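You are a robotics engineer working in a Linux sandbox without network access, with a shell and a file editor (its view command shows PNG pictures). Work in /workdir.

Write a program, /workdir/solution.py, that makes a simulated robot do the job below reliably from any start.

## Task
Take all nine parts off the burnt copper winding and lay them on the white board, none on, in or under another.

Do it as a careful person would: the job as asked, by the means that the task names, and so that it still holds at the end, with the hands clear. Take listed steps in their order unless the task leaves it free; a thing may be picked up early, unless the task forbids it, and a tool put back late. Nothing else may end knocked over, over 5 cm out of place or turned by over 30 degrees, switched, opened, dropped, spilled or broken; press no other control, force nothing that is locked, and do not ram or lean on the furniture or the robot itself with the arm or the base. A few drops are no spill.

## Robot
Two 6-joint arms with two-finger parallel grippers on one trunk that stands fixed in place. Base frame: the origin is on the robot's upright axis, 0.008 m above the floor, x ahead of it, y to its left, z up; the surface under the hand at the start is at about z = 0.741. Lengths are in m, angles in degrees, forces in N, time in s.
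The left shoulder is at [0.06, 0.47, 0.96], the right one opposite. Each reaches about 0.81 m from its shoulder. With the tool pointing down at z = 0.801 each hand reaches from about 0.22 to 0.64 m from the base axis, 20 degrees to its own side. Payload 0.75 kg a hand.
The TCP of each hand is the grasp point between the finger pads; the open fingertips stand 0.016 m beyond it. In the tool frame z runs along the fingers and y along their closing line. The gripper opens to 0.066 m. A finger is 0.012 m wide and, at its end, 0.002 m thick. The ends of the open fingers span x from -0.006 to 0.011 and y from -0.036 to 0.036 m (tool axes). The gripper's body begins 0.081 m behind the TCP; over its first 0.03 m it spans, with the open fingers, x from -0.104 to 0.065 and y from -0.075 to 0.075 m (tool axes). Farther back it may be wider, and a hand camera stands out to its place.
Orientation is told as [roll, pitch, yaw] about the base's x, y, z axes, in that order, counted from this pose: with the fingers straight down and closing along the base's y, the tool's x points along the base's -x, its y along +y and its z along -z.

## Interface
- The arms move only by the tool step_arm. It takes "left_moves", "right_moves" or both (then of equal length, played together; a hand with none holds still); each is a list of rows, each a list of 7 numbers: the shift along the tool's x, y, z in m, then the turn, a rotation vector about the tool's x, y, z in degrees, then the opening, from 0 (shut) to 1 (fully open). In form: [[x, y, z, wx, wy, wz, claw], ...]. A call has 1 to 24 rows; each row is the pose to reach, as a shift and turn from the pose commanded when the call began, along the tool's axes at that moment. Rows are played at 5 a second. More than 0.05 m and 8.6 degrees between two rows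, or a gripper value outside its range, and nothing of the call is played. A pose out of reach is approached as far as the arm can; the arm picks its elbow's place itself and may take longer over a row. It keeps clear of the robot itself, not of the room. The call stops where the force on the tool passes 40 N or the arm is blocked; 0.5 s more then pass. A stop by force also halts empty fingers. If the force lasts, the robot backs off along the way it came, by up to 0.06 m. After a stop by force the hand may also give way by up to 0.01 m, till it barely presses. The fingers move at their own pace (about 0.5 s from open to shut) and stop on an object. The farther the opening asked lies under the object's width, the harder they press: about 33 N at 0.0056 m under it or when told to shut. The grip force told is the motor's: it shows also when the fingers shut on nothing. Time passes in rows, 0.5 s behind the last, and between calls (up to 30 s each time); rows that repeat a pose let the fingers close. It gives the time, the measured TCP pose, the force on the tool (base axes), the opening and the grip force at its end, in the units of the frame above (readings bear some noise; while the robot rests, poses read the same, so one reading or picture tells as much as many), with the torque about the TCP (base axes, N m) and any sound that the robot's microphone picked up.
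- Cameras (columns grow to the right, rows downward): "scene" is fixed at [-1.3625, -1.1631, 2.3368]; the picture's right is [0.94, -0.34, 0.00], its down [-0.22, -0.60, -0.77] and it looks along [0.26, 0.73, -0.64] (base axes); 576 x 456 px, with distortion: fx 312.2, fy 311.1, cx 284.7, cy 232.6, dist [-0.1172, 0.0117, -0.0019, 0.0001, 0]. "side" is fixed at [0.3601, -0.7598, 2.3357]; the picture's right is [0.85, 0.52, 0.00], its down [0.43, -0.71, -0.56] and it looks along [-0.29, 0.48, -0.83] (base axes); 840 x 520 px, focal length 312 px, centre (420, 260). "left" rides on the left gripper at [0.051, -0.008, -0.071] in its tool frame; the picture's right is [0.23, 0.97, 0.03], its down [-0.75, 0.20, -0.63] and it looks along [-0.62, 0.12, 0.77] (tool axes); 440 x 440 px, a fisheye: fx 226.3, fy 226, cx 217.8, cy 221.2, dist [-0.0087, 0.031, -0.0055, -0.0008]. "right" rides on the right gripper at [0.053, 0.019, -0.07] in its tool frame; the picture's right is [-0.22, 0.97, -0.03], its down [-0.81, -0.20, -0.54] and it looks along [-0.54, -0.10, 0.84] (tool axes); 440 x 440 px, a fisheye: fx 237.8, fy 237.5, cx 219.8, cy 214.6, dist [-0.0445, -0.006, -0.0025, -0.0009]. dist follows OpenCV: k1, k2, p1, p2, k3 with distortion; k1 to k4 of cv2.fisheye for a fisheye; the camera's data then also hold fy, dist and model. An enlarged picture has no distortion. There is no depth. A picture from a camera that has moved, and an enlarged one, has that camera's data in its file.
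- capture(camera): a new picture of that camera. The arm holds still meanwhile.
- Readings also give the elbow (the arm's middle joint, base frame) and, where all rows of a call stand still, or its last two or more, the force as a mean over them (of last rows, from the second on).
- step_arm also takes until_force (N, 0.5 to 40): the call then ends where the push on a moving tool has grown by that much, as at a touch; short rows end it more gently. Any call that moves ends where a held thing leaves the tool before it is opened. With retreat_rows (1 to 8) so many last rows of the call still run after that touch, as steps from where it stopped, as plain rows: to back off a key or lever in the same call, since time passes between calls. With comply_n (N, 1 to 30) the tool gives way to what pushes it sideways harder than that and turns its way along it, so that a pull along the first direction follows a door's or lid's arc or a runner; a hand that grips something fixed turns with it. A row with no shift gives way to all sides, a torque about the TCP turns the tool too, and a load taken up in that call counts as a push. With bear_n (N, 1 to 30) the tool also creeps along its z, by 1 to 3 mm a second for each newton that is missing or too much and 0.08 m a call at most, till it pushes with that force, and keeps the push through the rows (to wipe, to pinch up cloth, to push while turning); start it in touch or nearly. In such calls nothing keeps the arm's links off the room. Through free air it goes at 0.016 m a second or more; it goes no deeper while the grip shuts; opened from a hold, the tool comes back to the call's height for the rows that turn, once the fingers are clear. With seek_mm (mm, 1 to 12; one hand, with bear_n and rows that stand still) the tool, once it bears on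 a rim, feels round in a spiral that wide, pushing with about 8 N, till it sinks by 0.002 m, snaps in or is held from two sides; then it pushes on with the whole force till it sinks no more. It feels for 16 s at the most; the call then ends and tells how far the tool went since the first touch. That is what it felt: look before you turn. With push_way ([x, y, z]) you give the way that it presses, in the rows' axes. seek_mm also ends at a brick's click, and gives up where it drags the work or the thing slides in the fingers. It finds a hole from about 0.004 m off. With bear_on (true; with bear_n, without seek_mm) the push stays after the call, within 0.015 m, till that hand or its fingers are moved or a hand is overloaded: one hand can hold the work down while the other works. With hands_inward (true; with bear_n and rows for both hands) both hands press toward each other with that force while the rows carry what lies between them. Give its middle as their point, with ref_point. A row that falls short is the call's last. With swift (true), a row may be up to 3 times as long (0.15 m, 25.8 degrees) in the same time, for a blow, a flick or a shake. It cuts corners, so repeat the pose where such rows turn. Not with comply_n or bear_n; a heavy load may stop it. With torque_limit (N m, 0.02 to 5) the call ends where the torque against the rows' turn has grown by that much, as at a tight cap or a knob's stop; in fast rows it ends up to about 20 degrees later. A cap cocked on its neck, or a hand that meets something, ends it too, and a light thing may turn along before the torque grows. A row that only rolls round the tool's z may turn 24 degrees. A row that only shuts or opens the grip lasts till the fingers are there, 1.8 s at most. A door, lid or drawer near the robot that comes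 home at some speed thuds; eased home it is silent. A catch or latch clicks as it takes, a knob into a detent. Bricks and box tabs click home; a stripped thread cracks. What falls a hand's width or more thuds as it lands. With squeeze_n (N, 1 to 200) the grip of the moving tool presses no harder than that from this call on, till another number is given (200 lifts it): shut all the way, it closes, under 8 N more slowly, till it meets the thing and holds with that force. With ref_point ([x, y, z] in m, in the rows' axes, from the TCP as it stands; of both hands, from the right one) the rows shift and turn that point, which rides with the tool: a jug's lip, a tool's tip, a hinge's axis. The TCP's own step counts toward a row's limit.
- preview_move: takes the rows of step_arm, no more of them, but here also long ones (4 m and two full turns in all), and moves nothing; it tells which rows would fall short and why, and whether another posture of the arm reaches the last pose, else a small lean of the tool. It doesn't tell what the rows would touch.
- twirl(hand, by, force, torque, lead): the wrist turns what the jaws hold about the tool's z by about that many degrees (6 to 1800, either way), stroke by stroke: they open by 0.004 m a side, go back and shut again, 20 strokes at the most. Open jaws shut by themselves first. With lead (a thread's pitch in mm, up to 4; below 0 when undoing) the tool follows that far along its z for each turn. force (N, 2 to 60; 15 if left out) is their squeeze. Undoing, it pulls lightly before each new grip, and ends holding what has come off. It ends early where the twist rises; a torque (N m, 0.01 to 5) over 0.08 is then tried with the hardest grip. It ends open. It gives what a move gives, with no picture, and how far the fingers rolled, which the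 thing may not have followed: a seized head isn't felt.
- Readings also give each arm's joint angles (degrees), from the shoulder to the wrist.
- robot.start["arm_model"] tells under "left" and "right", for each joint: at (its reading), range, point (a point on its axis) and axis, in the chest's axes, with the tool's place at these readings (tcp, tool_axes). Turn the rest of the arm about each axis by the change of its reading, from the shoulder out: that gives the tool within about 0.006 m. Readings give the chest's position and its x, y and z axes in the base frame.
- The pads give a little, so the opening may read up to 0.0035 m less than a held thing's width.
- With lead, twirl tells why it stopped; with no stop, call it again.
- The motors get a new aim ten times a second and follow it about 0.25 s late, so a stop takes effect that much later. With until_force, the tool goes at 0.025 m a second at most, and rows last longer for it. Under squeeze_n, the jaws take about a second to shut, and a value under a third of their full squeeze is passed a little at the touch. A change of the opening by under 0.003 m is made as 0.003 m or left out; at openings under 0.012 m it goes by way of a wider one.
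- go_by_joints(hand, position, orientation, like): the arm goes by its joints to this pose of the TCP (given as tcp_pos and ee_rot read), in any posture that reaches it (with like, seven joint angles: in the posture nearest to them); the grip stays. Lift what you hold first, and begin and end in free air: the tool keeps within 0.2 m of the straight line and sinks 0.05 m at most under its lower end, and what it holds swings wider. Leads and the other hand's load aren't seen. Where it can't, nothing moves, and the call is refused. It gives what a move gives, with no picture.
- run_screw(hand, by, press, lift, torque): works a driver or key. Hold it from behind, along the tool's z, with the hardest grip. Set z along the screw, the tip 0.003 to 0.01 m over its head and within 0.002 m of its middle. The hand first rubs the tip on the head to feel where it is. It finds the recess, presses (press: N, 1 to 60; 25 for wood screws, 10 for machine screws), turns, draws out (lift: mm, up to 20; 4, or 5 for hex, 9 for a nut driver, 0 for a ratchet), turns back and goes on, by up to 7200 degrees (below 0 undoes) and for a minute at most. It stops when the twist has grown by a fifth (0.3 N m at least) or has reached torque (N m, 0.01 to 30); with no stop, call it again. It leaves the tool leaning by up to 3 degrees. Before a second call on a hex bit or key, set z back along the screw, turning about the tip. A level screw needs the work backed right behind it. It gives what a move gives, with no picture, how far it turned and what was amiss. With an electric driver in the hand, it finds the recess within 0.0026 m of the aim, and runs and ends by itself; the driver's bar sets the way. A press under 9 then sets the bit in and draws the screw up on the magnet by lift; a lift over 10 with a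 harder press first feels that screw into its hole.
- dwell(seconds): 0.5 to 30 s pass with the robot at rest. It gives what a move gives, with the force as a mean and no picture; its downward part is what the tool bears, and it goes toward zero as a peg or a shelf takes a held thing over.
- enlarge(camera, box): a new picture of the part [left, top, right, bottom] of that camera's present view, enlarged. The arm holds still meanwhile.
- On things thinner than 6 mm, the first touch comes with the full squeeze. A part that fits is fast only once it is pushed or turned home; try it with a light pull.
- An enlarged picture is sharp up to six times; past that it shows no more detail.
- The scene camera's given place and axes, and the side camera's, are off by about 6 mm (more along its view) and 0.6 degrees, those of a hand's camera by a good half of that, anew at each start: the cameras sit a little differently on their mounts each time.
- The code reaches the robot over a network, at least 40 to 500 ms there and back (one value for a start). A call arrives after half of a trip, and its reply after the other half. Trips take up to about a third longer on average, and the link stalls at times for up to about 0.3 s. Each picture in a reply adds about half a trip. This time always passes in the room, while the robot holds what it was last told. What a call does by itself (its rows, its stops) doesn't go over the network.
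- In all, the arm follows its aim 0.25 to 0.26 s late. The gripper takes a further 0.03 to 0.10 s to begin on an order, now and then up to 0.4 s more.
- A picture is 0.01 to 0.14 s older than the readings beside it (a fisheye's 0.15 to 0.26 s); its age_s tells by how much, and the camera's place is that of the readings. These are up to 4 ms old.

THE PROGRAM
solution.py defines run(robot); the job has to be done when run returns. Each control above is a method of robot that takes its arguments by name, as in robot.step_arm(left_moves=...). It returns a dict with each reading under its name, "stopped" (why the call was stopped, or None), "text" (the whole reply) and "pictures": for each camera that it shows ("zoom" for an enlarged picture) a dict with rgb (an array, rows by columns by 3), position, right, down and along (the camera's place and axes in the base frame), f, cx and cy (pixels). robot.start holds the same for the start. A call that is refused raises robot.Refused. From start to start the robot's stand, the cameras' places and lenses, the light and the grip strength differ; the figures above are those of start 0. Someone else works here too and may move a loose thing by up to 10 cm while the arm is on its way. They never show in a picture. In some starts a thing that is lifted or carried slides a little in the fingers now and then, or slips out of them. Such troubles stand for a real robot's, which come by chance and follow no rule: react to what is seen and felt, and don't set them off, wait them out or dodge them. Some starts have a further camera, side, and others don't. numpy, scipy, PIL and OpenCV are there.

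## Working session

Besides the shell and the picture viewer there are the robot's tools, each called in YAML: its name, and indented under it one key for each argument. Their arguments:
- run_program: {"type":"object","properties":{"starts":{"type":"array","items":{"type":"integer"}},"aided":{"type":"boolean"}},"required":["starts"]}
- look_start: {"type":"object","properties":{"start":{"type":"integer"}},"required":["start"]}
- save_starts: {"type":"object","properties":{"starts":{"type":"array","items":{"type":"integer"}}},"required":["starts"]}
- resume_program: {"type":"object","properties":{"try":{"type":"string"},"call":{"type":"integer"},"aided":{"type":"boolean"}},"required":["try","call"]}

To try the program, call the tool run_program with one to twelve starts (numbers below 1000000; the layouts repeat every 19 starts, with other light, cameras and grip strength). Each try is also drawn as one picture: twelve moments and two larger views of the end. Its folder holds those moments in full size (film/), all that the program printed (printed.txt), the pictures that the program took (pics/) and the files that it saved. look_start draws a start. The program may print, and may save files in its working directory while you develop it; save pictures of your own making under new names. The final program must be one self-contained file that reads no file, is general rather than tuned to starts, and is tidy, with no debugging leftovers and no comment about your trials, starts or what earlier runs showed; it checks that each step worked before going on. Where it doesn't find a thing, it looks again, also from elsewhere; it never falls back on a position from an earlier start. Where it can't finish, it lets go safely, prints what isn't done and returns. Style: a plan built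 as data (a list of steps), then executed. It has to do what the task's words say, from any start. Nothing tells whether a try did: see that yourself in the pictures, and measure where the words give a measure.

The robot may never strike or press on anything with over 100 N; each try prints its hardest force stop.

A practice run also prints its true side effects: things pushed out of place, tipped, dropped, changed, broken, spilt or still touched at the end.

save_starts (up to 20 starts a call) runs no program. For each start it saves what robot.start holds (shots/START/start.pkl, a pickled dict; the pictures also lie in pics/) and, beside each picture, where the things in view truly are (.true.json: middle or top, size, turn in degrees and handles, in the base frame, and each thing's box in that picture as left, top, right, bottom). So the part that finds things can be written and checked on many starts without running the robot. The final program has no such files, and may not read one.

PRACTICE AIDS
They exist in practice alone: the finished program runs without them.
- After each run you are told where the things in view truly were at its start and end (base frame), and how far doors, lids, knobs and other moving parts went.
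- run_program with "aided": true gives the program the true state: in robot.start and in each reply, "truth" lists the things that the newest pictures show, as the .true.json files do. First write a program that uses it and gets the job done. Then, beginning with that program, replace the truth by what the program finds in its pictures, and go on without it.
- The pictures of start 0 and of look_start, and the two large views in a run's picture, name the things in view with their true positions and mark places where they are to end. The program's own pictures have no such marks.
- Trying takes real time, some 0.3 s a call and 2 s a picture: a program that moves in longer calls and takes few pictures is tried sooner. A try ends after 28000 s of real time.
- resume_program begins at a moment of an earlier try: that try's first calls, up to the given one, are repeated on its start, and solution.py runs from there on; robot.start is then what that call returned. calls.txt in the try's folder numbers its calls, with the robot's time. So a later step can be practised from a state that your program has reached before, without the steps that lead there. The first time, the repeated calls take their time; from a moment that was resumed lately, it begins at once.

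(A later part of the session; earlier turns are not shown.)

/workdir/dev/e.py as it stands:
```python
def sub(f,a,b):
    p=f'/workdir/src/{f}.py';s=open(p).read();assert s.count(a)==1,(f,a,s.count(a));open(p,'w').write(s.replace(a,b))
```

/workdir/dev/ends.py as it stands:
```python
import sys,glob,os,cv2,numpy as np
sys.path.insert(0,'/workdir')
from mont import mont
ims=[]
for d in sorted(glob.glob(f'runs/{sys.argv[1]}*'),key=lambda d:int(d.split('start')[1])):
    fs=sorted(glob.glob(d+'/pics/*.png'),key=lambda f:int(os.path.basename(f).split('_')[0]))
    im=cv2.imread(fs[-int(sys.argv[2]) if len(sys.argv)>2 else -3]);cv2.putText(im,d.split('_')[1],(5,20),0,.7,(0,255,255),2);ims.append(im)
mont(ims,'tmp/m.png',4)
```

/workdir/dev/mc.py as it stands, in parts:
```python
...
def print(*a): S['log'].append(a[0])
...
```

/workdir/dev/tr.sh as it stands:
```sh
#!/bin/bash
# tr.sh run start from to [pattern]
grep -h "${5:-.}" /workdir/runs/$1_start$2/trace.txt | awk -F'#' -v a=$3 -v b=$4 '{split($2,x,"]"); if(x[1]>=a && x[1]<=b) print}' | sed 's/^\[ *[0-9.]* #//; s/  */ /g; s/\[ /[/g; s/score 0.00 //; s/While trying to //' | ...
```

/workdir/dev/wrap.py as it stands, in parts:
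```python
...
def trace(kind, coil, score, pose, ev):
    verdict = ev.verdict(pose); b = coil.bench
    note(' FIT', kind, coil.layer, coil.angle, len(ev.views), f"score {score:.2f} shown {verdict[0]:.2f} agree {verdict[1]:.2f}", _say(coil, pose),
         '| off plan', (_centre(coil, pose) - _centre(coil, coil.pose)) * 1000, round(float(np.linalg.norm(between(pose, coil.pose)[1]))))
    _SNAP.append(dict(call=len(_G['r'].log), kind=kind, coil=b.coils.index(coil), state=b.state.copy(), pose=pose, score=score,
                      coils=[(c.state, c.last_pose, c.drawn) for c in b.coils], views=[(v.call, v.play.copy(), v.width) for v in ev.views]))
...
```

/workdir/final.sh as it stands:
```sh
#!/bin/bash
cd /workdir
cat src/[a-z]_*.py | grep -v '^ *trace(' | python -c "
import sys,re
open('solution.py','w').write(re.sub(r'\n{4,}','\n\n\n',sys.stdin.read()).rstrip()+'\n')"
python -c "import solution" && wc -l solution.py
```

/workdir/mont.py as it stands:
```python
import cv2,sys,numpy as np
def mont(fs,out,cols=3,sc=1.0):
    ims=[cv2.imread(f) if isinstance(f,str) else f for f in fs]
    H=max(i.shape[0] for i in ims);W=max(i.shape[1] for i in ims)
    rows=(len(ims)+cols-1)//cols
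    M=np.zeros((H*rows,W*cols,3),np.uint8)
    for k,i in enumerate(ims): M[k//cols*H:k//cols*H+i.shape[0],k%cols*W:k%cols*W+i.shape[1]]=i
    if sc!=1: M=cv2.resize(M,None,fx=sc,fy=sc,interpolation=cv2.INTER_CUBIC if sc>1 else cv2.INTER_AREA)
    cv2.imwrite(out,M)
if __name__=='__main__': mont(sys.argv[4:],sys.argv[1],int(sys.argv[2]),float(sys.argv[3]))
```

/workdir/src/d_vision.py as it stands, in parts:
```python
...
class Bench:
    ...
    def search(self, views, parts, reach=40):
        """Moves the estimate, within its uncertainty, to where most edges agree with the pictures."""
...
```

run_program:
  starts: [42,44,50,51,52,53,54,55,56,57,63,71]

```text
start 42: the program ran to its end; ended at 889 s after 399 calls; force stops 0; side effects: none; picture: runs/013_start42/film.png
truly, at the start (base frame, m): white board top [0.463, -0.214, 0.757], turned -84.0 degrees; lower burnt coil middle [0.438, 0.203, 0.85], turned 66.0 degrees; lower burnt coil middle [0.36, 0.195, 0.85], turned 126.0 degrees; lower burnt coil middle [0.329, 0.124, 0.85], turned -174.0 degrees; lower burnt coil middle [0.374, 0.061, 0.85], turned -114.0 degrees; lower burnt coil middle [0.452, 0.069, 0.85], turned -54.0 degrees; upper burnt coil middle [0.399, 0.199, 0.864], turned 96.0 degrees; upper burnt coil middle [0.345, 0.16, 0.864], turned 156.0 degrees; upper burnt coil middle [0.352, 0.093, 0.864], turned -144.0 degrees; upper burnt coil middle [0.413, 0.065, 0.864], turned -84.0 degrees; red plug middle [0.295, 0.369, 0.754], turned -174.0 degrees; green plug middle [0.255, 0.365, 0.754], turned -174.0 degrees; black plug middle [0.334, 0.373, 0.754], turned -174.0 degrees; blue plug middle [0.215, 0.361, 0.754], turned -174.0 degrees; yellow plug middle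 [0.374, 0.377, 0.754], turned -174.0 degrees
truly, at the end (base frame, m): white board top [0.463, -0.214, 0.757], turned -84.0 degrees; lower burnt coil middle [0.46, -0.268, 0.762], turned -174.0 degrees; lower burnt coil middle [0.446, -0.181, 0.762], turned -174.0 degrees; lower burnt coil middle [0.588, -0.086, 0.762], turned 6.0 degrees; lower burnt coil middle [0.327, -0.159, 0.762], turned 97.0 degrees; lower burnt coil middle [0.329, -0.349, 0.762], turned -84.0 degrees; upper burnt coil middle [0.581, -0.17, 0.765], turned 6.0 degrees; upper burnt coil middle [0.449, -0.353, 0.765], turned -174.0 degrees; upper burnt coil middle [0.589, -0.252, 0.765], turned 7.0 degrees; upper burnt coil middle [0.591, -0.34, 0.762], turned 5.0 degrees
[889 #399] All nine coils lie apart on the board.

start 44: the program ran to its end; ended at 756 s after 396 calls; force stops 0; side effects: none; picture: runs/013_start44/film.png
truly, at the start (base frame, m): white board top [0.521, -0.239, 0.745], turned -87.0 degrees; lower burnt coil middle [0.519, 0.18, 0.84], turned 63.0 degrees; lower burnt coil middle [0.44, 0.176, 0.84], turned 123.0 degrees; lower burnt coil middle [0.404, 0.105, 0.84], turned -177.0 degrees; lower burnt coil middle [0.447, 0.039, 0.84], turned -117.0 degrees; lower burnt coil middle [0.526, 0.043, 0.84], turned -57.0 degrees; upper burnt coil middle [0.479, 0.178, 0.854], turned 93.0 degrees; upper burnt coil middle [0.422, 0.14, 0.854], turned 153.0 degrees; upper burnt coil middle [0.425, 0.072, 0.854], turned -147.0 degrees; upper burnt coil middle [0.486, 0.041, 0.854], turned -87.0 degrees
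truly, at the end (base frame, m): white board top [0.521, -0.239, 0.745], turned -87.0 degrees; lower burnt coil middle [0.659, -0.2, 0.751], turned 3.0 degrees; lower burnt coil middle [0.533, -0.208, 0.751], turned -1.0 degrees; lower burnt coil middle [0.617, -0.109, 0.751], turned 4.0 degrees; lower burnt coil middle [0.388, -0.16, 0.763], turned -88.0 degrees; lower burnt coil middle [0.384, -0.363, 0.751], turned -89.0 degrees; upper burnt coil middle [0.504, -0.296, 0.753], turned -177.0 degrees; upper burnt coil middle [0.501, -0.378, 0.753], turned 3.0 degrees; upper burnt coil middle [0.646, -0.288, 0.753], turned 3.0 degrees; upper burnt coil middle [0.651, -0.373, 0.753], turned 2.0 degrees
[756 #396] All nine coils lie apart on the board.

start 50: the program ran to its end; ended at 803 s after 388 calls; force stops 1, the hardest at 40 N; side effects: none; picture: runs/013_start50/film.png
truly, at the start (base frame, m): white board top [0.418, -0.319, 0.758], turned -96.0 degrees; lower burnt coil middle [0.48, 0.092, 0.847], turned 54.0 degrees; lower burnt coil middle [0.405, 0.1, 0.847], turned 114.0 degrees; lower burnt coil middle [0.361, 0.039, 0.847], turned 174.0 degrees; lower burnt coil middle [0.391, -0.029, 0.847], turned -126.0 degrees; lower burnt coil middle [0.466, -0.037, 0.847], turned -66.0 degrees; upper burnt coil middle [0.442, 0.096, 0.86], turned 84.0 degrees; upper burnt coil middle [0.383, 0.07, 0.86], turned 144.0 degrees; upper burnt coil middle [0.376, 0.005, 0.86], turned -156.0 degrees; upper burnt coil middle [0.428, -0.033, 0.86], turned -96.0 degrees; red plug middle [0.377, 0.286, 0.755], turned 173.0 degrees; green plug middle [0.337, 0.291, 0.755], turned 173.0 degrees; black plug middle [0.416, 0.282, 0.755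], turned 173.0 degrees; blue plug middle [0.297, 0.295, 0.755], turned 173.0 degrees; yellow plug middle [0.456, 0.278, 0.755], turned 173.0 degrees
truly, at the end (base frame, m): white board top [0.418, -0.319, 0.758], turned -96.0 degrees; lower burnt coil middle [0.413, -0.375, 0.784], turned -8.0 degrees; lower burnt coil middle [0.427, -0.288, 0.763], turned -5.0 degrees; lower burnt coil middle [0.566, -0.226, 0.774], turned -7.0 degrees; lower burnt coil middle [0.295, -0.245, 0.774], turned -96.0 degrees; lower burnt coil middle [0.282, -0.407, 0.784], turned 85.0 degrees; upper burnt coil middle [0.552, -0.307, 0.763], turned -7.0 degrees; upper burnt coil middle [0.391, -0.454, 0.763], turned -6.0 degrees; upper burnt coil middle [0.536, -0.391, 0.765], turned -7.0 degrees; upper burnt coil middle [0.529, -0.47, 0.765], turned -4.0 degrees
[803 #388] All nine coils lie apart on the board.

start 51: the program ran to its end; ended at 802 s after 389 calls; force stops 0; side effects: none; picture: runs/013_start51/film.png
truly, at the start (base frame, m): white board top [0.413, -0.244, 0.746], turned -92.0 degrees; lower burnt coil middle [0.446, 0.172, 0.839], turned 58.0 degrees; lower burnt coil middle [0.369, 0.175, 0.839], turned 118.0 degrees; lower burnt coil middle [0.328, 0.109, 0.839], turned 178.0 degrees; lower burnt coil middle [0.364, 0.041, 0.839], turned -122.0 degrees; lower burnt coil middle [0.441, 0.038, 0.839], turned -62.0 degrees; upper burnt coil middle [0.407, 0.173, 0.852], turned 88.0 degrees; upper burnt coil middle [0.348, 0.142, 0.852], turned 148.0 degrees; upper burnt coil middle [0.346, 0.075, 0.852], turned -152.0 degrees; upper burnt coil middle [0.403, 0.04, 0.852], turned -92.0 degrees; green plug middle [0.287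, 0.358, 0.743], turned 178.0 degrees; red plug middle [0.327, 0.356, 0.743], turned 178.0 degrees; blue plug middle [0.247, 0.359, 0.743], turned 178.0 degrees; black plug middle [0.367, 0.355, 0.743], turned 178.0 degrees; yellow plug middle [0.407, 0.354, 0.743], turned 178.0 degrees
truly, at the end (base frame, m): white board top [0.413, -0.244, 0.746], turned -92.0 degrees; lower burnt coil middle [0.405, -0.293, 0.751], turned -1.0 degrees; lower burnt coil middle [0.406, -0.204, 0.751], turned -1.0 degrees; lower burnt coil middle [0.556, -0.132, 0.751], turned -2.0 degrees; lower burnt coil middle [0.285, -0.166, 0.751], turned 87.0 degrees; lower burnt coil middle [0.281, -0.363, 0.751], turned -92.0 degrees; upper burnt coil middle [0.537, -0.216, 0.754], turned -1.0 degrees; upper burnt coil middle [0.397, -0.38, 0.754], turned 179.0 degrees; upper burnt coil middle [0.534, -0.302, 0.754], turned -2.0 degrees; upper burnt coil middle [0.534, -0.384, 0.754], turned -2.0 degrees; red plug middle [0.327, 0.356, 0.743], turned 178.0 degrees; green plug middle [0.287, 0.358, 0.743], turned 178.0 degrees; black plug middle [0.367, 0.355, 0.743], turned 178.0 degrees; blue plug middle [0.247, 0.359, 0.743], turned 178.0 degrees; yellow plug middle [0.407, 0.354, 0.743], turned 178.0 degrees
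[801 #389] All nine coils lie apart on the board.

start 52: the program ran to its end; ended at 758 s after 391 calls; force stops 0; side effects: none; picture: runs/013_start52/film.png
truly, at the start (base frame, m): white board top [0.456, -0.213, 0.756], turned -89.0 degrees; lower burnt coil middle [0.469, 0.206, 0.851], turned 61.0 degrees; lower burnt coil middle [0.39, 0.205, 0.851], turned 121.0 degrees; lower burnt coil middle [0.352, 0.136, 0.851], turned -179.0 degrees; lower burnt coil middle [0.392, 0.068, 0.851], turned -119.0 degrees; upper burnt coil middle [0.43, 0.206, 0.865], turned 91.0 degrees; upper burnt coil middle [0.371, 0.17, 0.865], turned 151.0 degrees; upper burnt coil middle [0.372, 0.102, 0.865], turned -149.0 degrees; upper burnt coil middle [0.432, 0.069, 0.865], turned -89.0 degrees; red plug middle [0.341, 0.383, 0.753], turned -179.0 degrees; black plug middle [0.381, 0.383, 0.753], turned -179.0 degrees; green plug middle [0.301, 0.382, 0.753], turned -179.0 degrees; yellow plug middle [0.421, 0.384, 0.753], turned -179.0 degrees; blue plug middle [0.261, 0.381, 0.753], turned -179.0 degrees
truly, at the end (base frame, m): white board top [0.456, -0.213, 0.756], turned -89.0 degrees; lower burnt coil middle [0.443, -0.258, 0.762], turned 180.0 degrees; lower burnt coil middle [0.448, -0.166, 0.762], turned 0.0 degrees; lower burnt coil middle [0.599, -0.087, 0.762], turned 1.0 degrees; lower burnt coil middle [0.322, -0.144, 0.762], turned 91.0 degrees; lower burnt coil middle [0.314, -0.333, 0.762], turned -89.0 degrees; upper burnt coil middle [0.579, -0.175, 0.764], turned 1.0 degrees; upper burnt coil middle [0.432, -0.346, 0.764], turned -179.0 degrees; upper burnt coil middle [0.58, -0.264, 0.764], turned 1.0 degrees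; upper burnt coil middle [0.576, -0.348, 0.762], turned 0.0 degrees
[758 #391] All nine coils lie apart on the board.

start 53: the program ran to its end; ended at 813 s after 390 calls; force stops 0; side effects: none; picture: runs/013_start53/film.png
truly, at the start (base frame, m): white board top [0.424, -0.19, 0.748], turned -94.0 degrees; lower burnt coil middle [0.472, 0.222, 0.836], turned 56.0 degrees; lower burnt coil middle [0.399, 0.227, 0.836], turned 116.0 degrees; lower burnt coil middle [0.358, 0.167, 0.836], turned 176.0 degrees; lower burnt coil middle [0.389, 0.1, 0.836], turned -124.0 degrees; lower burnt coil middle [0.463, 0.095, 0.836], turned -64.0 degrees; upper burnt coil middle [0.436, 0.224, 0.849], turned 86.0 degrees; upper burnt coil middle [0.378, 0.197, 0.849], turned 146.0 degrees; upper burnt coil middle [0.374, 0.134, 0.849], turned -154.0 degrees; upper burnt coil middle [0.426, 0.098, 0.849], turned -94.0 degrees
truly, at the end (base frame, m): white board top [0.424, -0.19, 0.748], turned -94.0 degrees; lower burnt coil middle [0.421, -0.25, 0.753], turned -6.0 degrees; lower burnt coil middle [0.425, -0.166, 0.753], turned 175.0 degrees; lower burnt coil middle [0.301, -0.232, 0.753], turned 175.0 degrees; lower burnt coil middle [0.3, -0.089, 0.753], turned 85.0 degrees; lower burnt coil middle [0.279, -0.313, 0.753], turned 176.0 degrees; upper burnt coil middle [0.55, -0.18, 0.756], turned -4.0 degrees; upper burnt coil middle [0.405, -0.329, 0.756], turned -5.0 degrees; upper burnt coil middle [0.55, -0.261, 0.756], turned -4.0 degrees; upper burnt coil middle [0.547, -0.341, 0.753], turned -4.0 degrees
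[813 #390] All nine coils lie apart on the board.

start 54: the program ran to its end; ended at 846 s after 394 calls; force stops 0; side effects: none; picture: runs/013_start54/film.png
truly, at the start (base frame, m): white board top [0.428, -0.235, 0.753], turned -92.0 degrees; lower burnt coil middle [0.463, 0.179, 0.843], turned 58.0 degrees; lower burnt coil middle [0.387, 0.182, 0.843], turned 118.0 degrees; lower burnt coil middle [0.347, 0.119, 0.843], turned 178.0 degrees; lower burnt coil middle [0.382, 0.052, 0.843], turned -122.0 degrees; lower burnt coil middle [0.457, 0.049, 0.843], turned -62.0 degrees; upper burnt coil middle [0.425, 0.181, 0.856], turned 88.0 degrees; upper burnt coil middle [0.367, 0.151, 0.856], turned 148.0 degrees; upper burnt coil middle [0.365, 0.085, 0.856], turned -152.0 degrees; upper burnt coil middle [0.42, 0.05, 0.856], turned -92.0 degrees; black plug middle [0.387, 0.364, 0.75], turned 177.0 degrees; red plug middle [0.347, 0.366, 0.75], turned 177.0 degrees; yellow plug middle [0.427, 0.363, 0.75], turned 177.0 degrees; green plug middle [0.307, 0.368, 0.75], turned 177.0 degrees; blue plug middle [0.267, 0.369, 0.75], turned 177.0 degrees
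truly, at the end (base frame, m): white board top [0.428, -0.235, 0.753], turned -92.0 degrees; lower burnt coil middle [0.423, -0.288, 0.758], turned 178.0 degrees; lower burnt coil middle [0.311, -0.279, 0.758], turned -3.0 degrees; lower burnt coil middle [0.426, -0.198, 0.758], turned 178.0 degrees; lower burnt coil middle [0.303, -0.141, 0.758], turned 87.0 degrees; lower burnt coil middle [0.283, -0.362, 0.758], turned 177.0 degrees; upper burnt coil middle [0.555, -0.206, 0.76], turned -1.0 degrees; upper burnt coil middle [0.549, -0.29, 0.76], turned -2.0 degrees; upper burnt coil middle [0.413, -0.372, 0.76], turned 177.0 degrees; upper burnt coil middle [0.55, -0.38, 0.76], turned -3.0 degrees
[845 #394] All nine coils lie apart on the board.

start 55: the program ran to its end; ended at 774 s after 399 calls; force stops 0; side effects: none; picture: runs/013_start55/film.png
truly, at the start (base frame, m): white board top [0.465, -0.225, 0.75], turned -90.0 degrees; lower burnt coil middle [0.482, 0.185, 0.832], turned 60.0 degrees; lower burnt coil middle [0.413, 0.185, 0.832], turned 120.0 degrees; lower burnt coil middle [0.379, 0.126, 0.832], turned 180.0 degrees; lower burnt coil middle [0.413, 0.066, 0.832], turned -120.0 degrees; lower burnt coil middle [0.482, 0.065, 0.832], turned -60.0 degrees; upper burnt coil middle [0.448, 0.185, 0.844], turned 90.0 degrees; upper burnt coil middle [0.396, 0.155, 0.844], turned 150.0 degrees; upper burnt coil middle [0.396, 0.096, 0.844], turned -150.0 degrees; upper burnt coil middle [0.447, 0.065, 0.844], turned -90.0 degrees; green plug middle [0.323, 0.373, 0.747], turned 179.0 degrees; blue plug middle [0.283, 0.373, 0.747], turned 179.0 degrees; red plug middle [0.363, 0.373, 0.747], turned 179.0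 degrees; black plug middle [0.403, 0.372, 0.747], turned 179.0 degrees; yellow plug middle [0.443, 0.372, 0.747], turned 179.0 degrees
truly, at the end (base frame, m): white board top [0.465, -0.225, 0.75], turned -90.0 degrees; lower burnt coil middle [0.478, -0.291, 0.755], turned -2.0 degrees; lower burnt coil middle [0.368, -0.283, 0.755], turned -2.0 degrees; lower burnt coil middle [0.486, -0.21, 0.755], turned -2.0 degrees; lower burnt coil middle [0.335, -0.137, 0.755], turned 89.0 degrees; lower burnt coil middle [0.329, -0.364, 0.755], turned 0.0 degrees; upper burnt coil middle [0.599, -0.211, 0.757], turned -1.0 degrees; upper burnt coil middle [0.446, -0.368, 0.757], turned -2.0 degrees; upper burnt coil middle [0.597, -0.29, 0.757], turned -1.0 degrees; upper burnt coil middle [0.582, -0.367, 0.755], turned -1.0 degrees
[774 #399] All nine coils lie apart on the board.

start 56: the program ran to its end; ended at 821 s after 421 calls; force stops 0; side effects: none; picture: runs/013_start56/film.png
truly, at the start (base frame, m): white board top [0.419, -0.193, 0.757], turned -95.0 degrees; lower burnt coil middle [0.469, 0.217, 0.843], turned 55.0 degrees; lower burnt coil middle [0.397, 0.223, 0.843], turned 115.0 degrees; lower burnt coil middle [0.356, 0.163, 0.843], turned 175.0 degrees; lower burnt coil middle [0.387, 0.098, 0.843], turned -125.0 degrees; lower burnt coil middle [0.459, 0.092, 0.843], turned -65.0 degrees; upper burnt coil middle [0.433, 0.22, 0.855], turned 85.0 degrees; upper burnt coil middle [0.376, 0.193, 0.855], turned 145.0 degrees; upper burnt coil middle [0.371, 0.131, 0.855], turned -155.0 degrees; upper burnt coil middle [0.423, 0.095, 0.855], turned -95.0 degrees; yellow plug middle [0.442, 0.404, 0.754],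 turned 175.0 degrees; black plug middle [0.402, 0.407, 0.754], turned 175.0 degrees; red plug middle [0.362, 0.411, 0.754], turned 175.0 degrees; green plug middle [0.322, 0.414, 0.754], turned 175.0 degrees; blue plug middle [0.282, 0.417, 0.754], turned 175.0 degrees
truly, at the end (base frame, m): white board top [0.419, -0.193, 0.757], turned -95.0 degrees; lower burnt coil middle [0.421, -0.255, 0.762], turned -7.0 degrees; lower burnt coil middle [0.303, -0.237, 0.762], turned 175.0 degrees; lower burnt coil middle [0.428, -0.171, 0.762], turned 177.0 degrees; lower burnt coil middle [0.299, -0.087, 0.762], turned 86.0 degrees; lower burnt coil middle [0.281, -0.319, 0.762], turned -4.0 degrees; upper burnt coil middle [0.551, -0.181, 0.764], turned -5.0 degrees; upper burnt coil middle [0.408, -0.335, 0.764], turned 176.0 degrees; upper burnt coil middle [0.543, -0.26, 0.764], turned -5.0 degrees; upper burnt coil middle [0.542, -0.342, 0.762], turned -4.0 degrees; green plug middle [0.322, 0.414, 0.754], turned 175.0 degrees; blue plug middle [0.282, 0.417, 0.754], turned 175.0 degrees; red plug middle [0.362, 0.411, 0.754], turned 175.0 degrees; black plug middle [0.402, 0.407, 0.754], turned 175.0 degrees; yellow plug middle [0.442, 0.404, 0.754], turned 175.0 degrees
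[821 #421] All nine coils lie apart on the board.

start 57: the program ran to its end; ended at 919 s after 395 calls; force stops 0; side effects: none; picture: runs/013_start57/film.png
truly, at the start (base frame, m): white board top [0.48, -0.185, 0.741], turned -90.0 degrees; lower burnt coil middle [0.499, 0.234, 0.836], turned 60.0 degrees; lower burnt coil middle [0.42, 0.234, 0.836], turned 120.0 degrees; lower burnt coil middle [0.38, 0.165, 0.836], turned -180.0 degrees; lower burnt coil middle [0.42, 0.097, 0.836], turned -120.0 degrees; lower burnt coil middle [0.499, 0.097, 0.836], turned -60.0 degrees; upper burnt coil middle [0.459, 0.234, 0.85], turned 90.0 degrees; upper burnt coil middle [0.4, 0.199, 0.85], turned 150.0 degrees; upper burnt coil middle [0.4, 0.131, 0.85], turned -150.0 degrees; upper burnt coil middle [0.46, 0.097, 0.85], turned -90.0 degrees; green plug middle [0.333, 0.412, 0.738], turned 180.0 degrees; red plug middle [0.373, 0.412, 0.738], turned 180.0 degrees; blue plug middle [0.293, 0.412, 0.738], turned 180.0 degrees; black plug middle [0.413, 0.412, 0.738], turned 180.0 degrees; yellow plug middle [0.453, 0.412, 0.738], turned 180.0 degrees
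truly, at the end (base frame, m): white board top [0.48, -0.185, 0.741], turned -90.0 degrees; lower burnt coil middle [0.622, -0.129, 0.747], turned 90.0 degrees; lower burnt coil middle [0.521, -0.147, 0.747], turned 0.0 degrees; lower burnt coil middle [0.396, -0.15, 0.747], turned -1.0 degrees; lower burnt coil middle [0.408, -0.05, 0.747], turned 180.0 degrees; lower burnt coil middle [0.332, -0.304, 0.747], turned -90.0 degrees; upper burnt coil middle [0.452, -0.235, 0.75], turned 1.0 degrees; upper burnt coil middle [0.453, -0.32, 0.75], turned 179.0 degrees; upper burnt coil middle [0.601, -0.236, 0.75], turned 1.0 degrees; upper burnt coil middle [0.596, -0.32, 0.747], turned 0.0 degrees; green plug middle [0.333, 0.412, 0.738], turned 180.0 degrees; blue plug middle [0.293, 0.412, 0.738], turned 180.0 degrees; red plug middle [0.373, 0.412, 0.738], turned 180.0 degrees
[918 #395] All nine coils lie apart on the board.

start 63: the program ran to its end; ended at 882 s after 389 calls; force stops 0; side effects: none; picture: runs/013_start63/film.png
truly, at the start (base frame, m): white board top [0.521, -0.239, 0.745], turned -87.0 degrees; lower burnt coil middle [0.519, 0.18, 0.84], turned 63.0 degrees; lower burnt coil middle [0.44, 0.176, 0.84], turned 123.0 degrees; lower burnt coil middle [0.404, 0.105, 0.84], turned -177.0 degrees; lower burnt coil middle [0.447, 0.039, 0.84], turned -117.0 degrees; lower burnt coil middle [0.526, 0.043, 0.84], turned -57.0 degrees; upper burnt coil middle [0.479, 0.178, 0.854], turned 93.0 degrees; upper burnt coil middle [0.422, 0.14, 0.854], turned 153.0 degrees; upper burnt coil middle [0.425, 0.072, 0.854], turned -147.0 degrees; upper burnt coil middle [0.486, 0.041, 0.854], turned -87.0 degrees; blue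 plug middle [0.305, 0.347, 0.742], turned -178.0 degrees; green plug middle [0.345, 0.349, 0.742], turned -178.0 degrees; red plug middle [0.385, 0.351, 0.742], turned -178.0 degrees; black plug middle [0.424, 0.353, 0.742], turned -178.0 degrees; yellow plug middle [0.464, 0.356, 0.742], turned -178.0 degrees
truly, at the end (base frame, m): white board top [0.521, -0.239, 0.745], turned -87.0 degrees; lower burnt coil middle [0.656, -0.201, 0.751], turned 4.0 degrees; lower burnt coil middle [0.532, -0.205, 0.751], turned 1.0 degrees; lower burnt coil middle [0.615, -0.108, 0.75], turned 5.0 degrees; lower burnt coil middle [0.387, -0.158, 0.763], turned -86.0 degrees; lower burnt coil middle [0.384, -0.366, 0.751], turned -88.0 degrees; upper burnt coil middle [0.497, -0.293, 0.753], turned 3.0 degrees; upper burnt coil middle [0.514, -0.378, 0.753], turned -177.0 degrees; upper burnt coil middle [0.645, -0.288, 0.753], turned 2.0 degrees; upper burnt coil middle [0.651, -0.371, 0.753], turned 3.0 degrees; green plug middle [0.345, 0.349, 0.742], turned -178.0 degrees; blue plug middle [0.305, 0.347, 0.742], turned -178.0 degrees
[882 #389] All nine coils lie apart on the board.

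start 71: the program ran to its end; ended at 784 s after 399 calls; force stops 0; side effects: none; picture: runs/013_start71/film.png
truly, at the start (base frame, m): white board top [0.456, -0.213, 0.756], turned -89.0 degrees; lower burnt coil middle [0.469, 0.206, 0.851], turned 61.0 degrees; lower burnt coil middle [0.39, 0.205, 0.851], turned 121.0 degrees; lower burnt coil middle [0.352, 0.136, 0.851], turned -179.0 degrees; lower burnt coil middle [0.392, 0.068, 0.851], turned -119.0 degrees; upper burnt coil middle [0.43, 0.206, 0.865], turned 91.0 degrees; upper burnt coil middle [0.371, 0.17, 0.865], turned 151.0 degrees; upper burnt coil middle [0.372, 0.102, 0.865], turned -149.0 degrees; upper burnt coil middle [0.432, 0.069, 0.865], turned -89.0 degrees; blue plug middle [0.261, 0.381, 0.753], turned -179.0 degrees; green plug middle [0.301, 0.382, 0.753], turned -179.0 degrees; red plug middle [0.341, 0.383, 0.753], turned -179.0 degrees; black plug middle [0.381, 0.383, 0.753], turned -179.0 degrees; yellow plug middle [0.421, 0.384, 0.753], turned -179.0 degrees
truly, at the end (base frame, m): white board top [0.456, -0.213, 0.756], turned -89.0 degrees; lower burnt coil middle [0.442, -0.26, 0.762], turned -179.0 degrees; lower burnt coil middle [0.445, -0.168, 0.762], turned 1.0 degrees; lower burnt coil middle [0.595, -0.09, 0.762], turned 0.0 degrees; lower burnt coil middle [0.325, -0.146, 0.762], turned 91.0 degrees; lower burnt coil middle [0.314, -0.334, 0.762], turned -88.0 degrees; upper burnt coil middle [0.577, -0.178, 0.764], turned 1.0 degrees; upper burnt coil middle [0.431, -0.348, 0.764], turned -180.0 degrees; upper burnt coil middle [0.58, -0.263, 0.764], turned 0.0 degrees; upper burnt coil middle [0.576, -0.349, 0.762],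 turned 1.0 degrees; wing nut middle [0.318, -0.748, 0.902], turned -89.0 degrees
[784 #399] All nine coils lie apart on the board.
```

```bash
cd /workdir && grep -H "PRINT W\|PRINT D" runs/013*/trace.txt | sed 's/runs.013_//; s/.trace.txt//' | cut -c1-220; n=$(grep "PRINT W" runs/013_start50/trace.txt | head -1 | sed 's/.*#\([0-9]*\)\].*/\1/'); dev/tr.sh 013 50 $((n-10)) $((n+12)); python dev/ends.py 013
```

```text
start50:[ 166.7 #78] PRINT While trying to take off the upper coil from 210 degrees: stopped in row 10 (right hand): the force on the tool passed its limit at 40 N (the readings are from after the stop); the commanded po
start52:[ 269.4 #138] PRINT While trying to tidy the board: the upper coil from 150 degrees is no longer where it was.
start53:[ 375.4 #180] PRINT While trying to tidy the board: the upper coil from 90 degrees is no longer where it was.
start55:[ 278.9 #143] PRINT While trying to tidy the board: the upper coil from 150 degrees is no longer where it was.
start56:[ 211.8 #108] PRINT While trying to tidy the board: stopped in row 6 (right hand): the held thing left the tool; the commanded pose is now the measured one.
start56:[ 314.5 #163] PRINT While trying to tidy the board: stopped in row 6 (right hand): the held thing left the tool; the commanded pose is now the measured one.
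start56:[ 808.8 #415] PRINT While trying to check the board: not all coils were seen to lie well, so the board needs another look.
68] go r 8 p [530 -443 930] e [1.6 -1.7 2. ] F [-1.8, -0.5, -7.7] w 65.4 
69] look right True {'stator': 102, 'board': 58} play [-1.6 0.1 0.2 -0.1 -0. 0.1] 0.2s
70] go r 12 p [516 -386 914] e [2.9 -0.3 4.8] F [-12.5, -7.6, 0.0] w 65.4 
71] look right True {'board': 52} play [-0.6 0.3 0.5 0. 0.1 0.1] 0.2s
71] FIT flat upper 270 2 score 0.55 shown 1.00 agree 1.00 c [532.2 -466.8 765.5] dir 176 tilt 90 face 1.00 | off plan [1.1 1.7 -0.6] 2
71] PLAN upper 210 seated right i 30 depth 16.0 lean 53 beta 0 [68.4 39.5 82.9 -70.7 36.3 3.5] 2.4s
72] pick.go r 14 p [335 -3 956] e [-0. 1.4 10.1] F [1.0, 2.7, 5.7] w 30.6 
73] look right True {'stator': 140} play [-0.7 -1. 0.2 0.1 0.1 -0. ] 0.2s
74] pick.slide r 4 p [354 4 937] e [1.5 1.4 7.4] F [-5.7, -13.2, 0.8] w 30.6 
75] pick.settle r 1 p [353 3 930] e [0.7 0.6 0.2] F [-5.4, -12.8, 1.8] w 30.6 
76] pick.slide r 5 p [370 11 914] e [0.1 0. -0.4] F [-6.8, -13.2, 2.0] w 30.6 
77] pick.set_opening r 2 p [371 11 914] e [0.5 0.4 -0.4] F [-6.3, -12.9, 3.5] w 8.1 
78] pick.slide r 18 p [370 10 923] e [-0.9 0.7 -101.9] F [-1.6, 1.9, 3.0] w 8.1 pop stopped in row 10 (right hand): the force on the tool passed its limit at 40 N (the readings are from after the stop
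78] PRINT take off the upper coil from 210 degrees: stopped in row 10 (right hand): the force on the tool passed its limit at 40 N (the readings are from after the stop); the commanded pose is now the
79] recover.set_opening r 2 p [370 11 922] e [0.1 0.8 -0.4] F [2.5, 9.1, 1.3] w 22.2 
80] recover.slide r 6 p [334 -5 949] e [-1.1 -0.4 -5. ] F [5.8, 14.1, -4.0] w 22.2 
81] go r 19 p [326 -472 1128] e [-0.5 -1.8 -2.7] F [0.9, 1.1, -8.5] w 22.2 
82] go l 14 p [377 63 1020] e [5.3 1.3 1.4] F [-10.8, 11.3, -3.1] w 66.0 
83] look left True {'stator': 111, 'board': 33} play [0. -0.2 -0. 0.1 -0.2 -0.1] 0.2s
84] go l 7 p [320 12 1016] e [4.9 0.1 1. ] F [-6.9, 17.2, -5.8] w 66.0 
85] look left True {'stator': 193, 'board': 31} play [-0.3 -0.3 -0.5 -0.1 -0.1 0. ] 0.2s
85] FIT seat upper 210 2 score 0.34 shown 0.51 agree 1.00 c [375.7 9. 858.5] dir 0 tilt 0 face 0.00 | off plan [2.5 2.1 -7.7] 2
85] PLAN upper 210 seated right i 30 depth 16.0 lean 23 beta 0 [61.9 45.9 58.7 -17.5 58.6 -47.7] 2.1s
86] pick.go l 16 p [328 470 1130] e [0.8 0.4 -1.1] F [11.3, -0.6, 6.0] w 66.0 
87] pick.go r 18 p [354 1 953] e [-2.1 0.1 -7.2] F [-7.0, -14.4, -2.1] w 30.0 
88] look right True {'stator': 169, 'board': 17} play [-0.5 -1. -0. 0.1 0. -0. ] 0.2s
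89] pick.slide r 4 p [363 3 930] e [-0.5 -0.9 -6.1] F [1.1, 2.8, 5.1] w 30.0 
90] pick.settle r 1 p [363 3 934] e [-1.1 -1.4 -2.4] F [-9.5, -16.4, -3.3] w 30.0 
```

View /workdir/tmp/m.png

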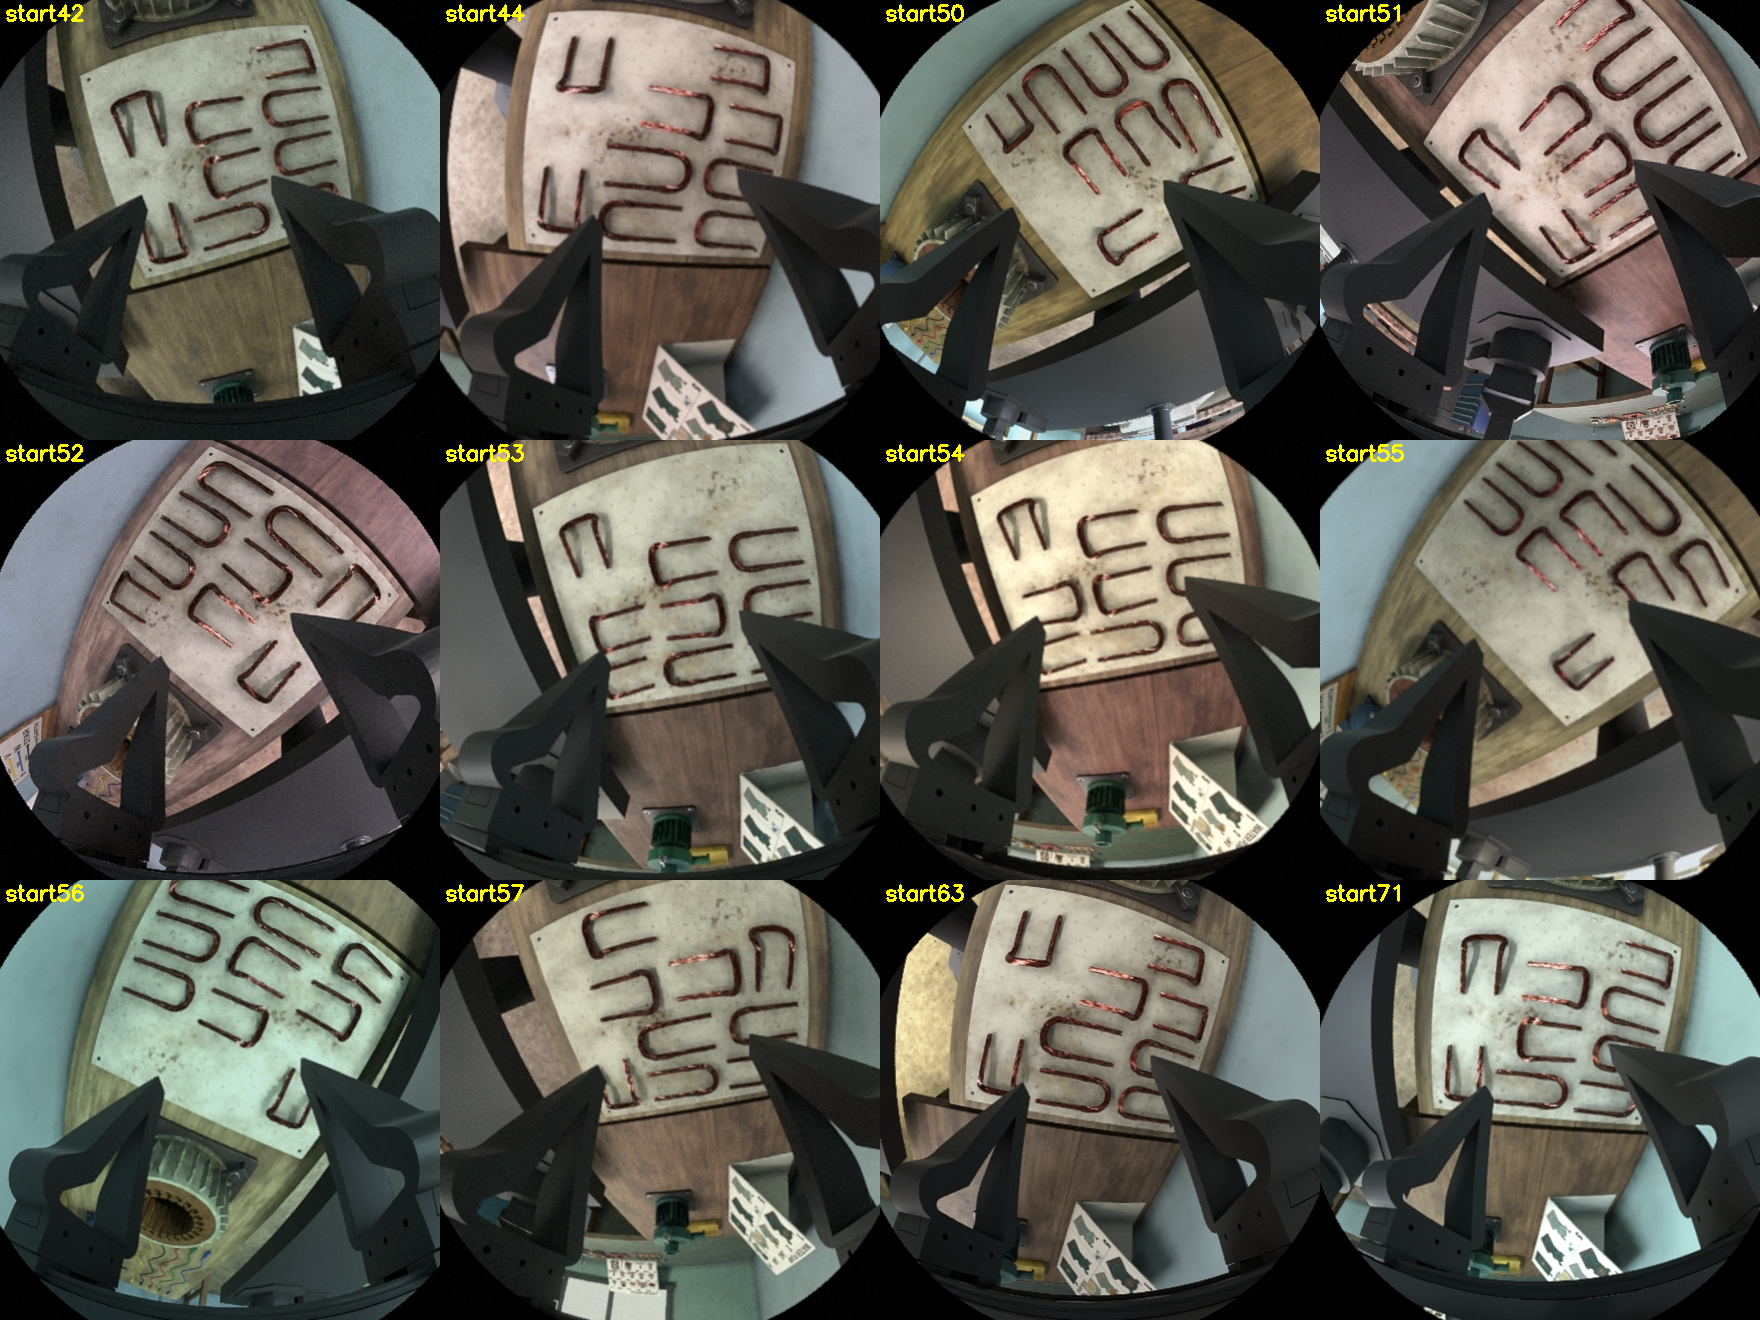

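```bash
cd /workdir && dev/tr.sh 013 50 90 96; dev/tr.sh 013 56 380 430 'FIT\|PLAN\|PRINT' | cut -c1-150 | awk '!/agree 1.00/ || /flat|wide/'; python - <<'EOF'
import re,glob,collections
R=collections.defaultdict(lambda:[0,0])
for f in glob.glob('runs/0[01][0236789]*/trace.txt'):
    lean=None
    for l in open(f):
        m=re.search(r'PLAN (\w+) \d+ seated .* lean (\d+)',l)
        if m: lean=(m[1],int(m[2])//10*10);R[lean][0]+=1
        elif 'PLAN' in l: lean=None
        if lean and 'pick.slide' in l and 'stopped' in l: R[lean][1]+=1;print(f,l[:150].strip())
for k in sorted(R): print(k,R[k])
EOF
```

```text
90] pick.settle r 1 p [363 3 934] e [-1.1 -1.4 -2.4] F [-9.5, -16.4, -3.3] w 30.0 
91] pick.settle r 1 p [365 5 937] e [1.1 1. 0.3] F [-6.9, -13.4, -1.6] w 30.0 
92] pick.slide r 5 p [374 9 915] e [2. 1. 1.3] F [-7.9, -16.3, -0.8] w 30.0 
93] pick.settle r 1 p [372 10 914] e [-0.4 2.1 0.3] F [8.9, 18.2, 0.9] w 30.0 
94] pick.settle r 1 p [372 6 910] e [-0.2 -1.6 -3.5] F [10.3, 21.3, -1.5] w 30.0 
95] pick.set_opening r 2 p [373 6 910] e [1.1 -2.4 -3.2] F [2.7, 4.0, -0.6] w 7.5 
96] pick.slide r 18 p [373 4 1019] e [0.4 -3.4 -4.7] F [-9.7, -20.0, -8.5] w 7.5 
383] FIT flat lower 180 2 score 0.54 shown 1.00 agree 1.00 c [429.8 -168.3 763.8] dir 177 tilt 74 face -0.96 | off plan [1.5 -1.3 0.6] 1
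383] PLAN lower 240 seated left i 30 depth 16.0 lean 15 beta 0 [-45. 42.2 69.5 -15.1 63.9 -2.2] 0.9s
405] FIT flat lower 240 2 score 0.54 shown 1.00 agree 1.00 c [296.7 -85.7 761.6] dir 87 tilt 74 face -0.96 | off plan [3.2 2.7 -2.1] 1
411] FIT near upper 210 3 shown 1.00 agree 0.97 c [542.8 -255. 764.6] dir 176 tilt 90 face 1.00 | off plan [-1.1 2. 0. ] 1
411] FIT near upper 90 3 shown 1.00 agree 0.95 c [550.4 -176.1 764.1] dir 176 tilt 90 face 1.00 | off plan [-1.9 1.8 0. ] 0
411] FIT near lower 180 3 shown 1.00 agree 0.99 c [428.9 -167.7 763.7] dir 177 tilt 74 face -0.96 | off plan [-0.9 0.6 0. ] 0
413] FIT flat upper 270 4 score 0.27 shown 0.57 agree 1.00 c [540.2 -336.4 764.1] dir -4 tilt 87 face -1.00 | off plan [-0. 1.3 2.4] 1
413] FIT wide upper 270 4 score 0.27 shown 0.57 agree 1.00 c [540.5 -336.5 764.1] dir -4 tilt 87 face -1.00 | off plan [0.2 1.2 2.4] 1
415] FIT flat upper 270 5 score 0.49 shown 1.00 agree 1.00 c [538.8 -336. 763.8] dir -4 tilt 87 face -1.00 | off plan [-5.9 0.8 3.2] 5
415] PRINT check the board: not all coils were seen to lie well, so the board needs another look.
421] FIT near upper 270 3 shown 1.00 agree 0.99 c [540.6 -336.5 763.8] dir -5 tilt 87 face -1.00 | off plan [1.8 -0.5 0. ] 1
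421] FIT near upper 210 3 shown 1.00 agree 0.96 c [542.5 -255.6 764.6] dir 175 tilt 90 face 1.00 | off plan [-0.3 -0.7 0. ] 0
421] FIT near upper 90 3 shown 1.00 agree 0.98 c [550.4 -176.7 764.1] dir 176 tilt 90 face 1.00 | off plan [0. -0.6 0. ] 0
421] FIT near lower 120 3 shown 1.00 agree 0.98 c [304.4 -233.9 763.8] dir 176 tilt 74 face -0.96 | off plan [-1. 0.5 0. ] 0
421] FIT near lower 180 3 shown 1.00 agree 0.98 c [427.9 -167.4 763.8] dir 177 tilt 74 face -0.96 | off plan [-1. 0.3 0. ] 0
421] FIT near lower 240 3 shown 1.00 agree 0.99 c [295.8 -85.8 761.7] dir 87 tilt 74 face -0.96 | off plan [-0.5 -0.2 0. ] 0
421] PRINT All nine coils lie apart on the board.
runs/013_start50/trace.txt [ 166.7 #78]     pick.slide r 18 p [370  10 923] e [  -0.9    0.7 -101.9] F [-1.6, 1.9, 3.0] w 8.1 pop stopped in row 10 (right hand): the force on th
('lower', 0) [9, 0]
('lower', 10) [92, 0]
('lower', 20) [63, 0]
('lower', 30) [94, 0]
('lower', 40) [2, 0]
('upper', 10) [10, 0]
('upper', 20) [12, 0]
('upper', 30) [124, 0]
('upper', 40) [41, 0]
('upper', 50) [17, 1]
('upper', 60) [1, 0]
```

```bash
cd /workdir && python - <<'EOF'
import sys;sys.path.insert(0,'dev')
from e import sub
sub('h_plan','''"""Free places on the board and their costs: either''','''"""The best free places on the board and their costs: either''')
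EOF
./final.sh; cp solution.py tmp/final_b.py; diff tmp/final_a.py solution.py; awk 'length>120' solution.py | wc -l; grep -n -i "trace\|pickle\|open(\|truth\|debug" solution.py; python -c "
print([19*k+l for k,l in zip((211,1733,4051,7919,11003,15091,20011,26003,31013,38011,44017,50021),(1,2,3,5,7,8,9,10,11,12,14,6))])"
```

```text
1702 solution.py
27a28,31
> class NoRoom(Trouble):
>     """No way was found to move a coil to a free place."""
> 
> 
123a128,129
> # The gaps aimed at between packed coils: as a rule, when room runs short, and at the very least.
> SPACING, TIGHT_SPACING, LEAST_SPACING = 0.016, 0.011, 0.008
535a542
>         self.spacing = SPACING
1268,1269c1275,1276
<     """Free places on the board and their costs: either close to the other coils, or roomy."""
<     step, yaws = (0.008, np.arange(0, 360, 90)) if close else (0.02, np.arange(0, 360, 15))
---
>     """The best free places on the board and their costs: either close to the other coils, or roomy."""
>     step, yaws = (0.004, np.arange(0, 360, 90)) if close else (0.02, np.arange(0, 360, 15))
1278c1285
<         costs = crowding(bench, outlines) + 1500 * np.maximum(0.018 - spare, 0)
---
>         costs = crowding(bench, outlines) + 1500 * np.maximum(bench.spacing - spare, 0)
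1281c1288,1290
<     return poses[spare > 0.008], costs[spare > 0.008]
---
>     free = np.flatnonzero(spare > LEAST_SPACING)
>     best = free[np.argsort(costs[free])[:10000]]
>     return poses[best], costs[best]
1329c1338
<     for close in (True, False) if coil.state == "lying" else (False,):
---
>     for close in (True, False) if coil.state == "lying" else (False, True):
1342c1351
<     raise Trouble(f"no hand can both grip {coil} and lay it down")
---
>     raise NoRoom(f"no hand can both grip {coil} and lay it down")
1570a1580,1582
> PACKING_MOVES = 3  # how often a coil may be moved just to gain room
> 
> 
1599c1611,1615
<         move(bench, coil)
---
>         try:
>             move(bench, coil)
>         except NoRoom:
>             make_room(bench)
>             raise
1604c1620
<     if coil.tries > 3 or all(other.drawn for other in bench.coils):
---
>     if coil.tries > PACKING_MOVES or all(other.drawn for other in bench.coils):
1618a1635,1642
> 
> 
> def make_room(bench):
>     """Packs the lying coils more tightly, giving each at least one more move."""
>     bench.spacing = TIGHT_SPACING
>     for coil in bench.coils:
>         coil.tries = min(coil.tries, PACKING_MOVES)
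>     tidy(bench)
0
[4010, 32929, 76972, 150466, 209064, 286737, 380218, 494067, 589258, 722221, 836337, 950405]
```

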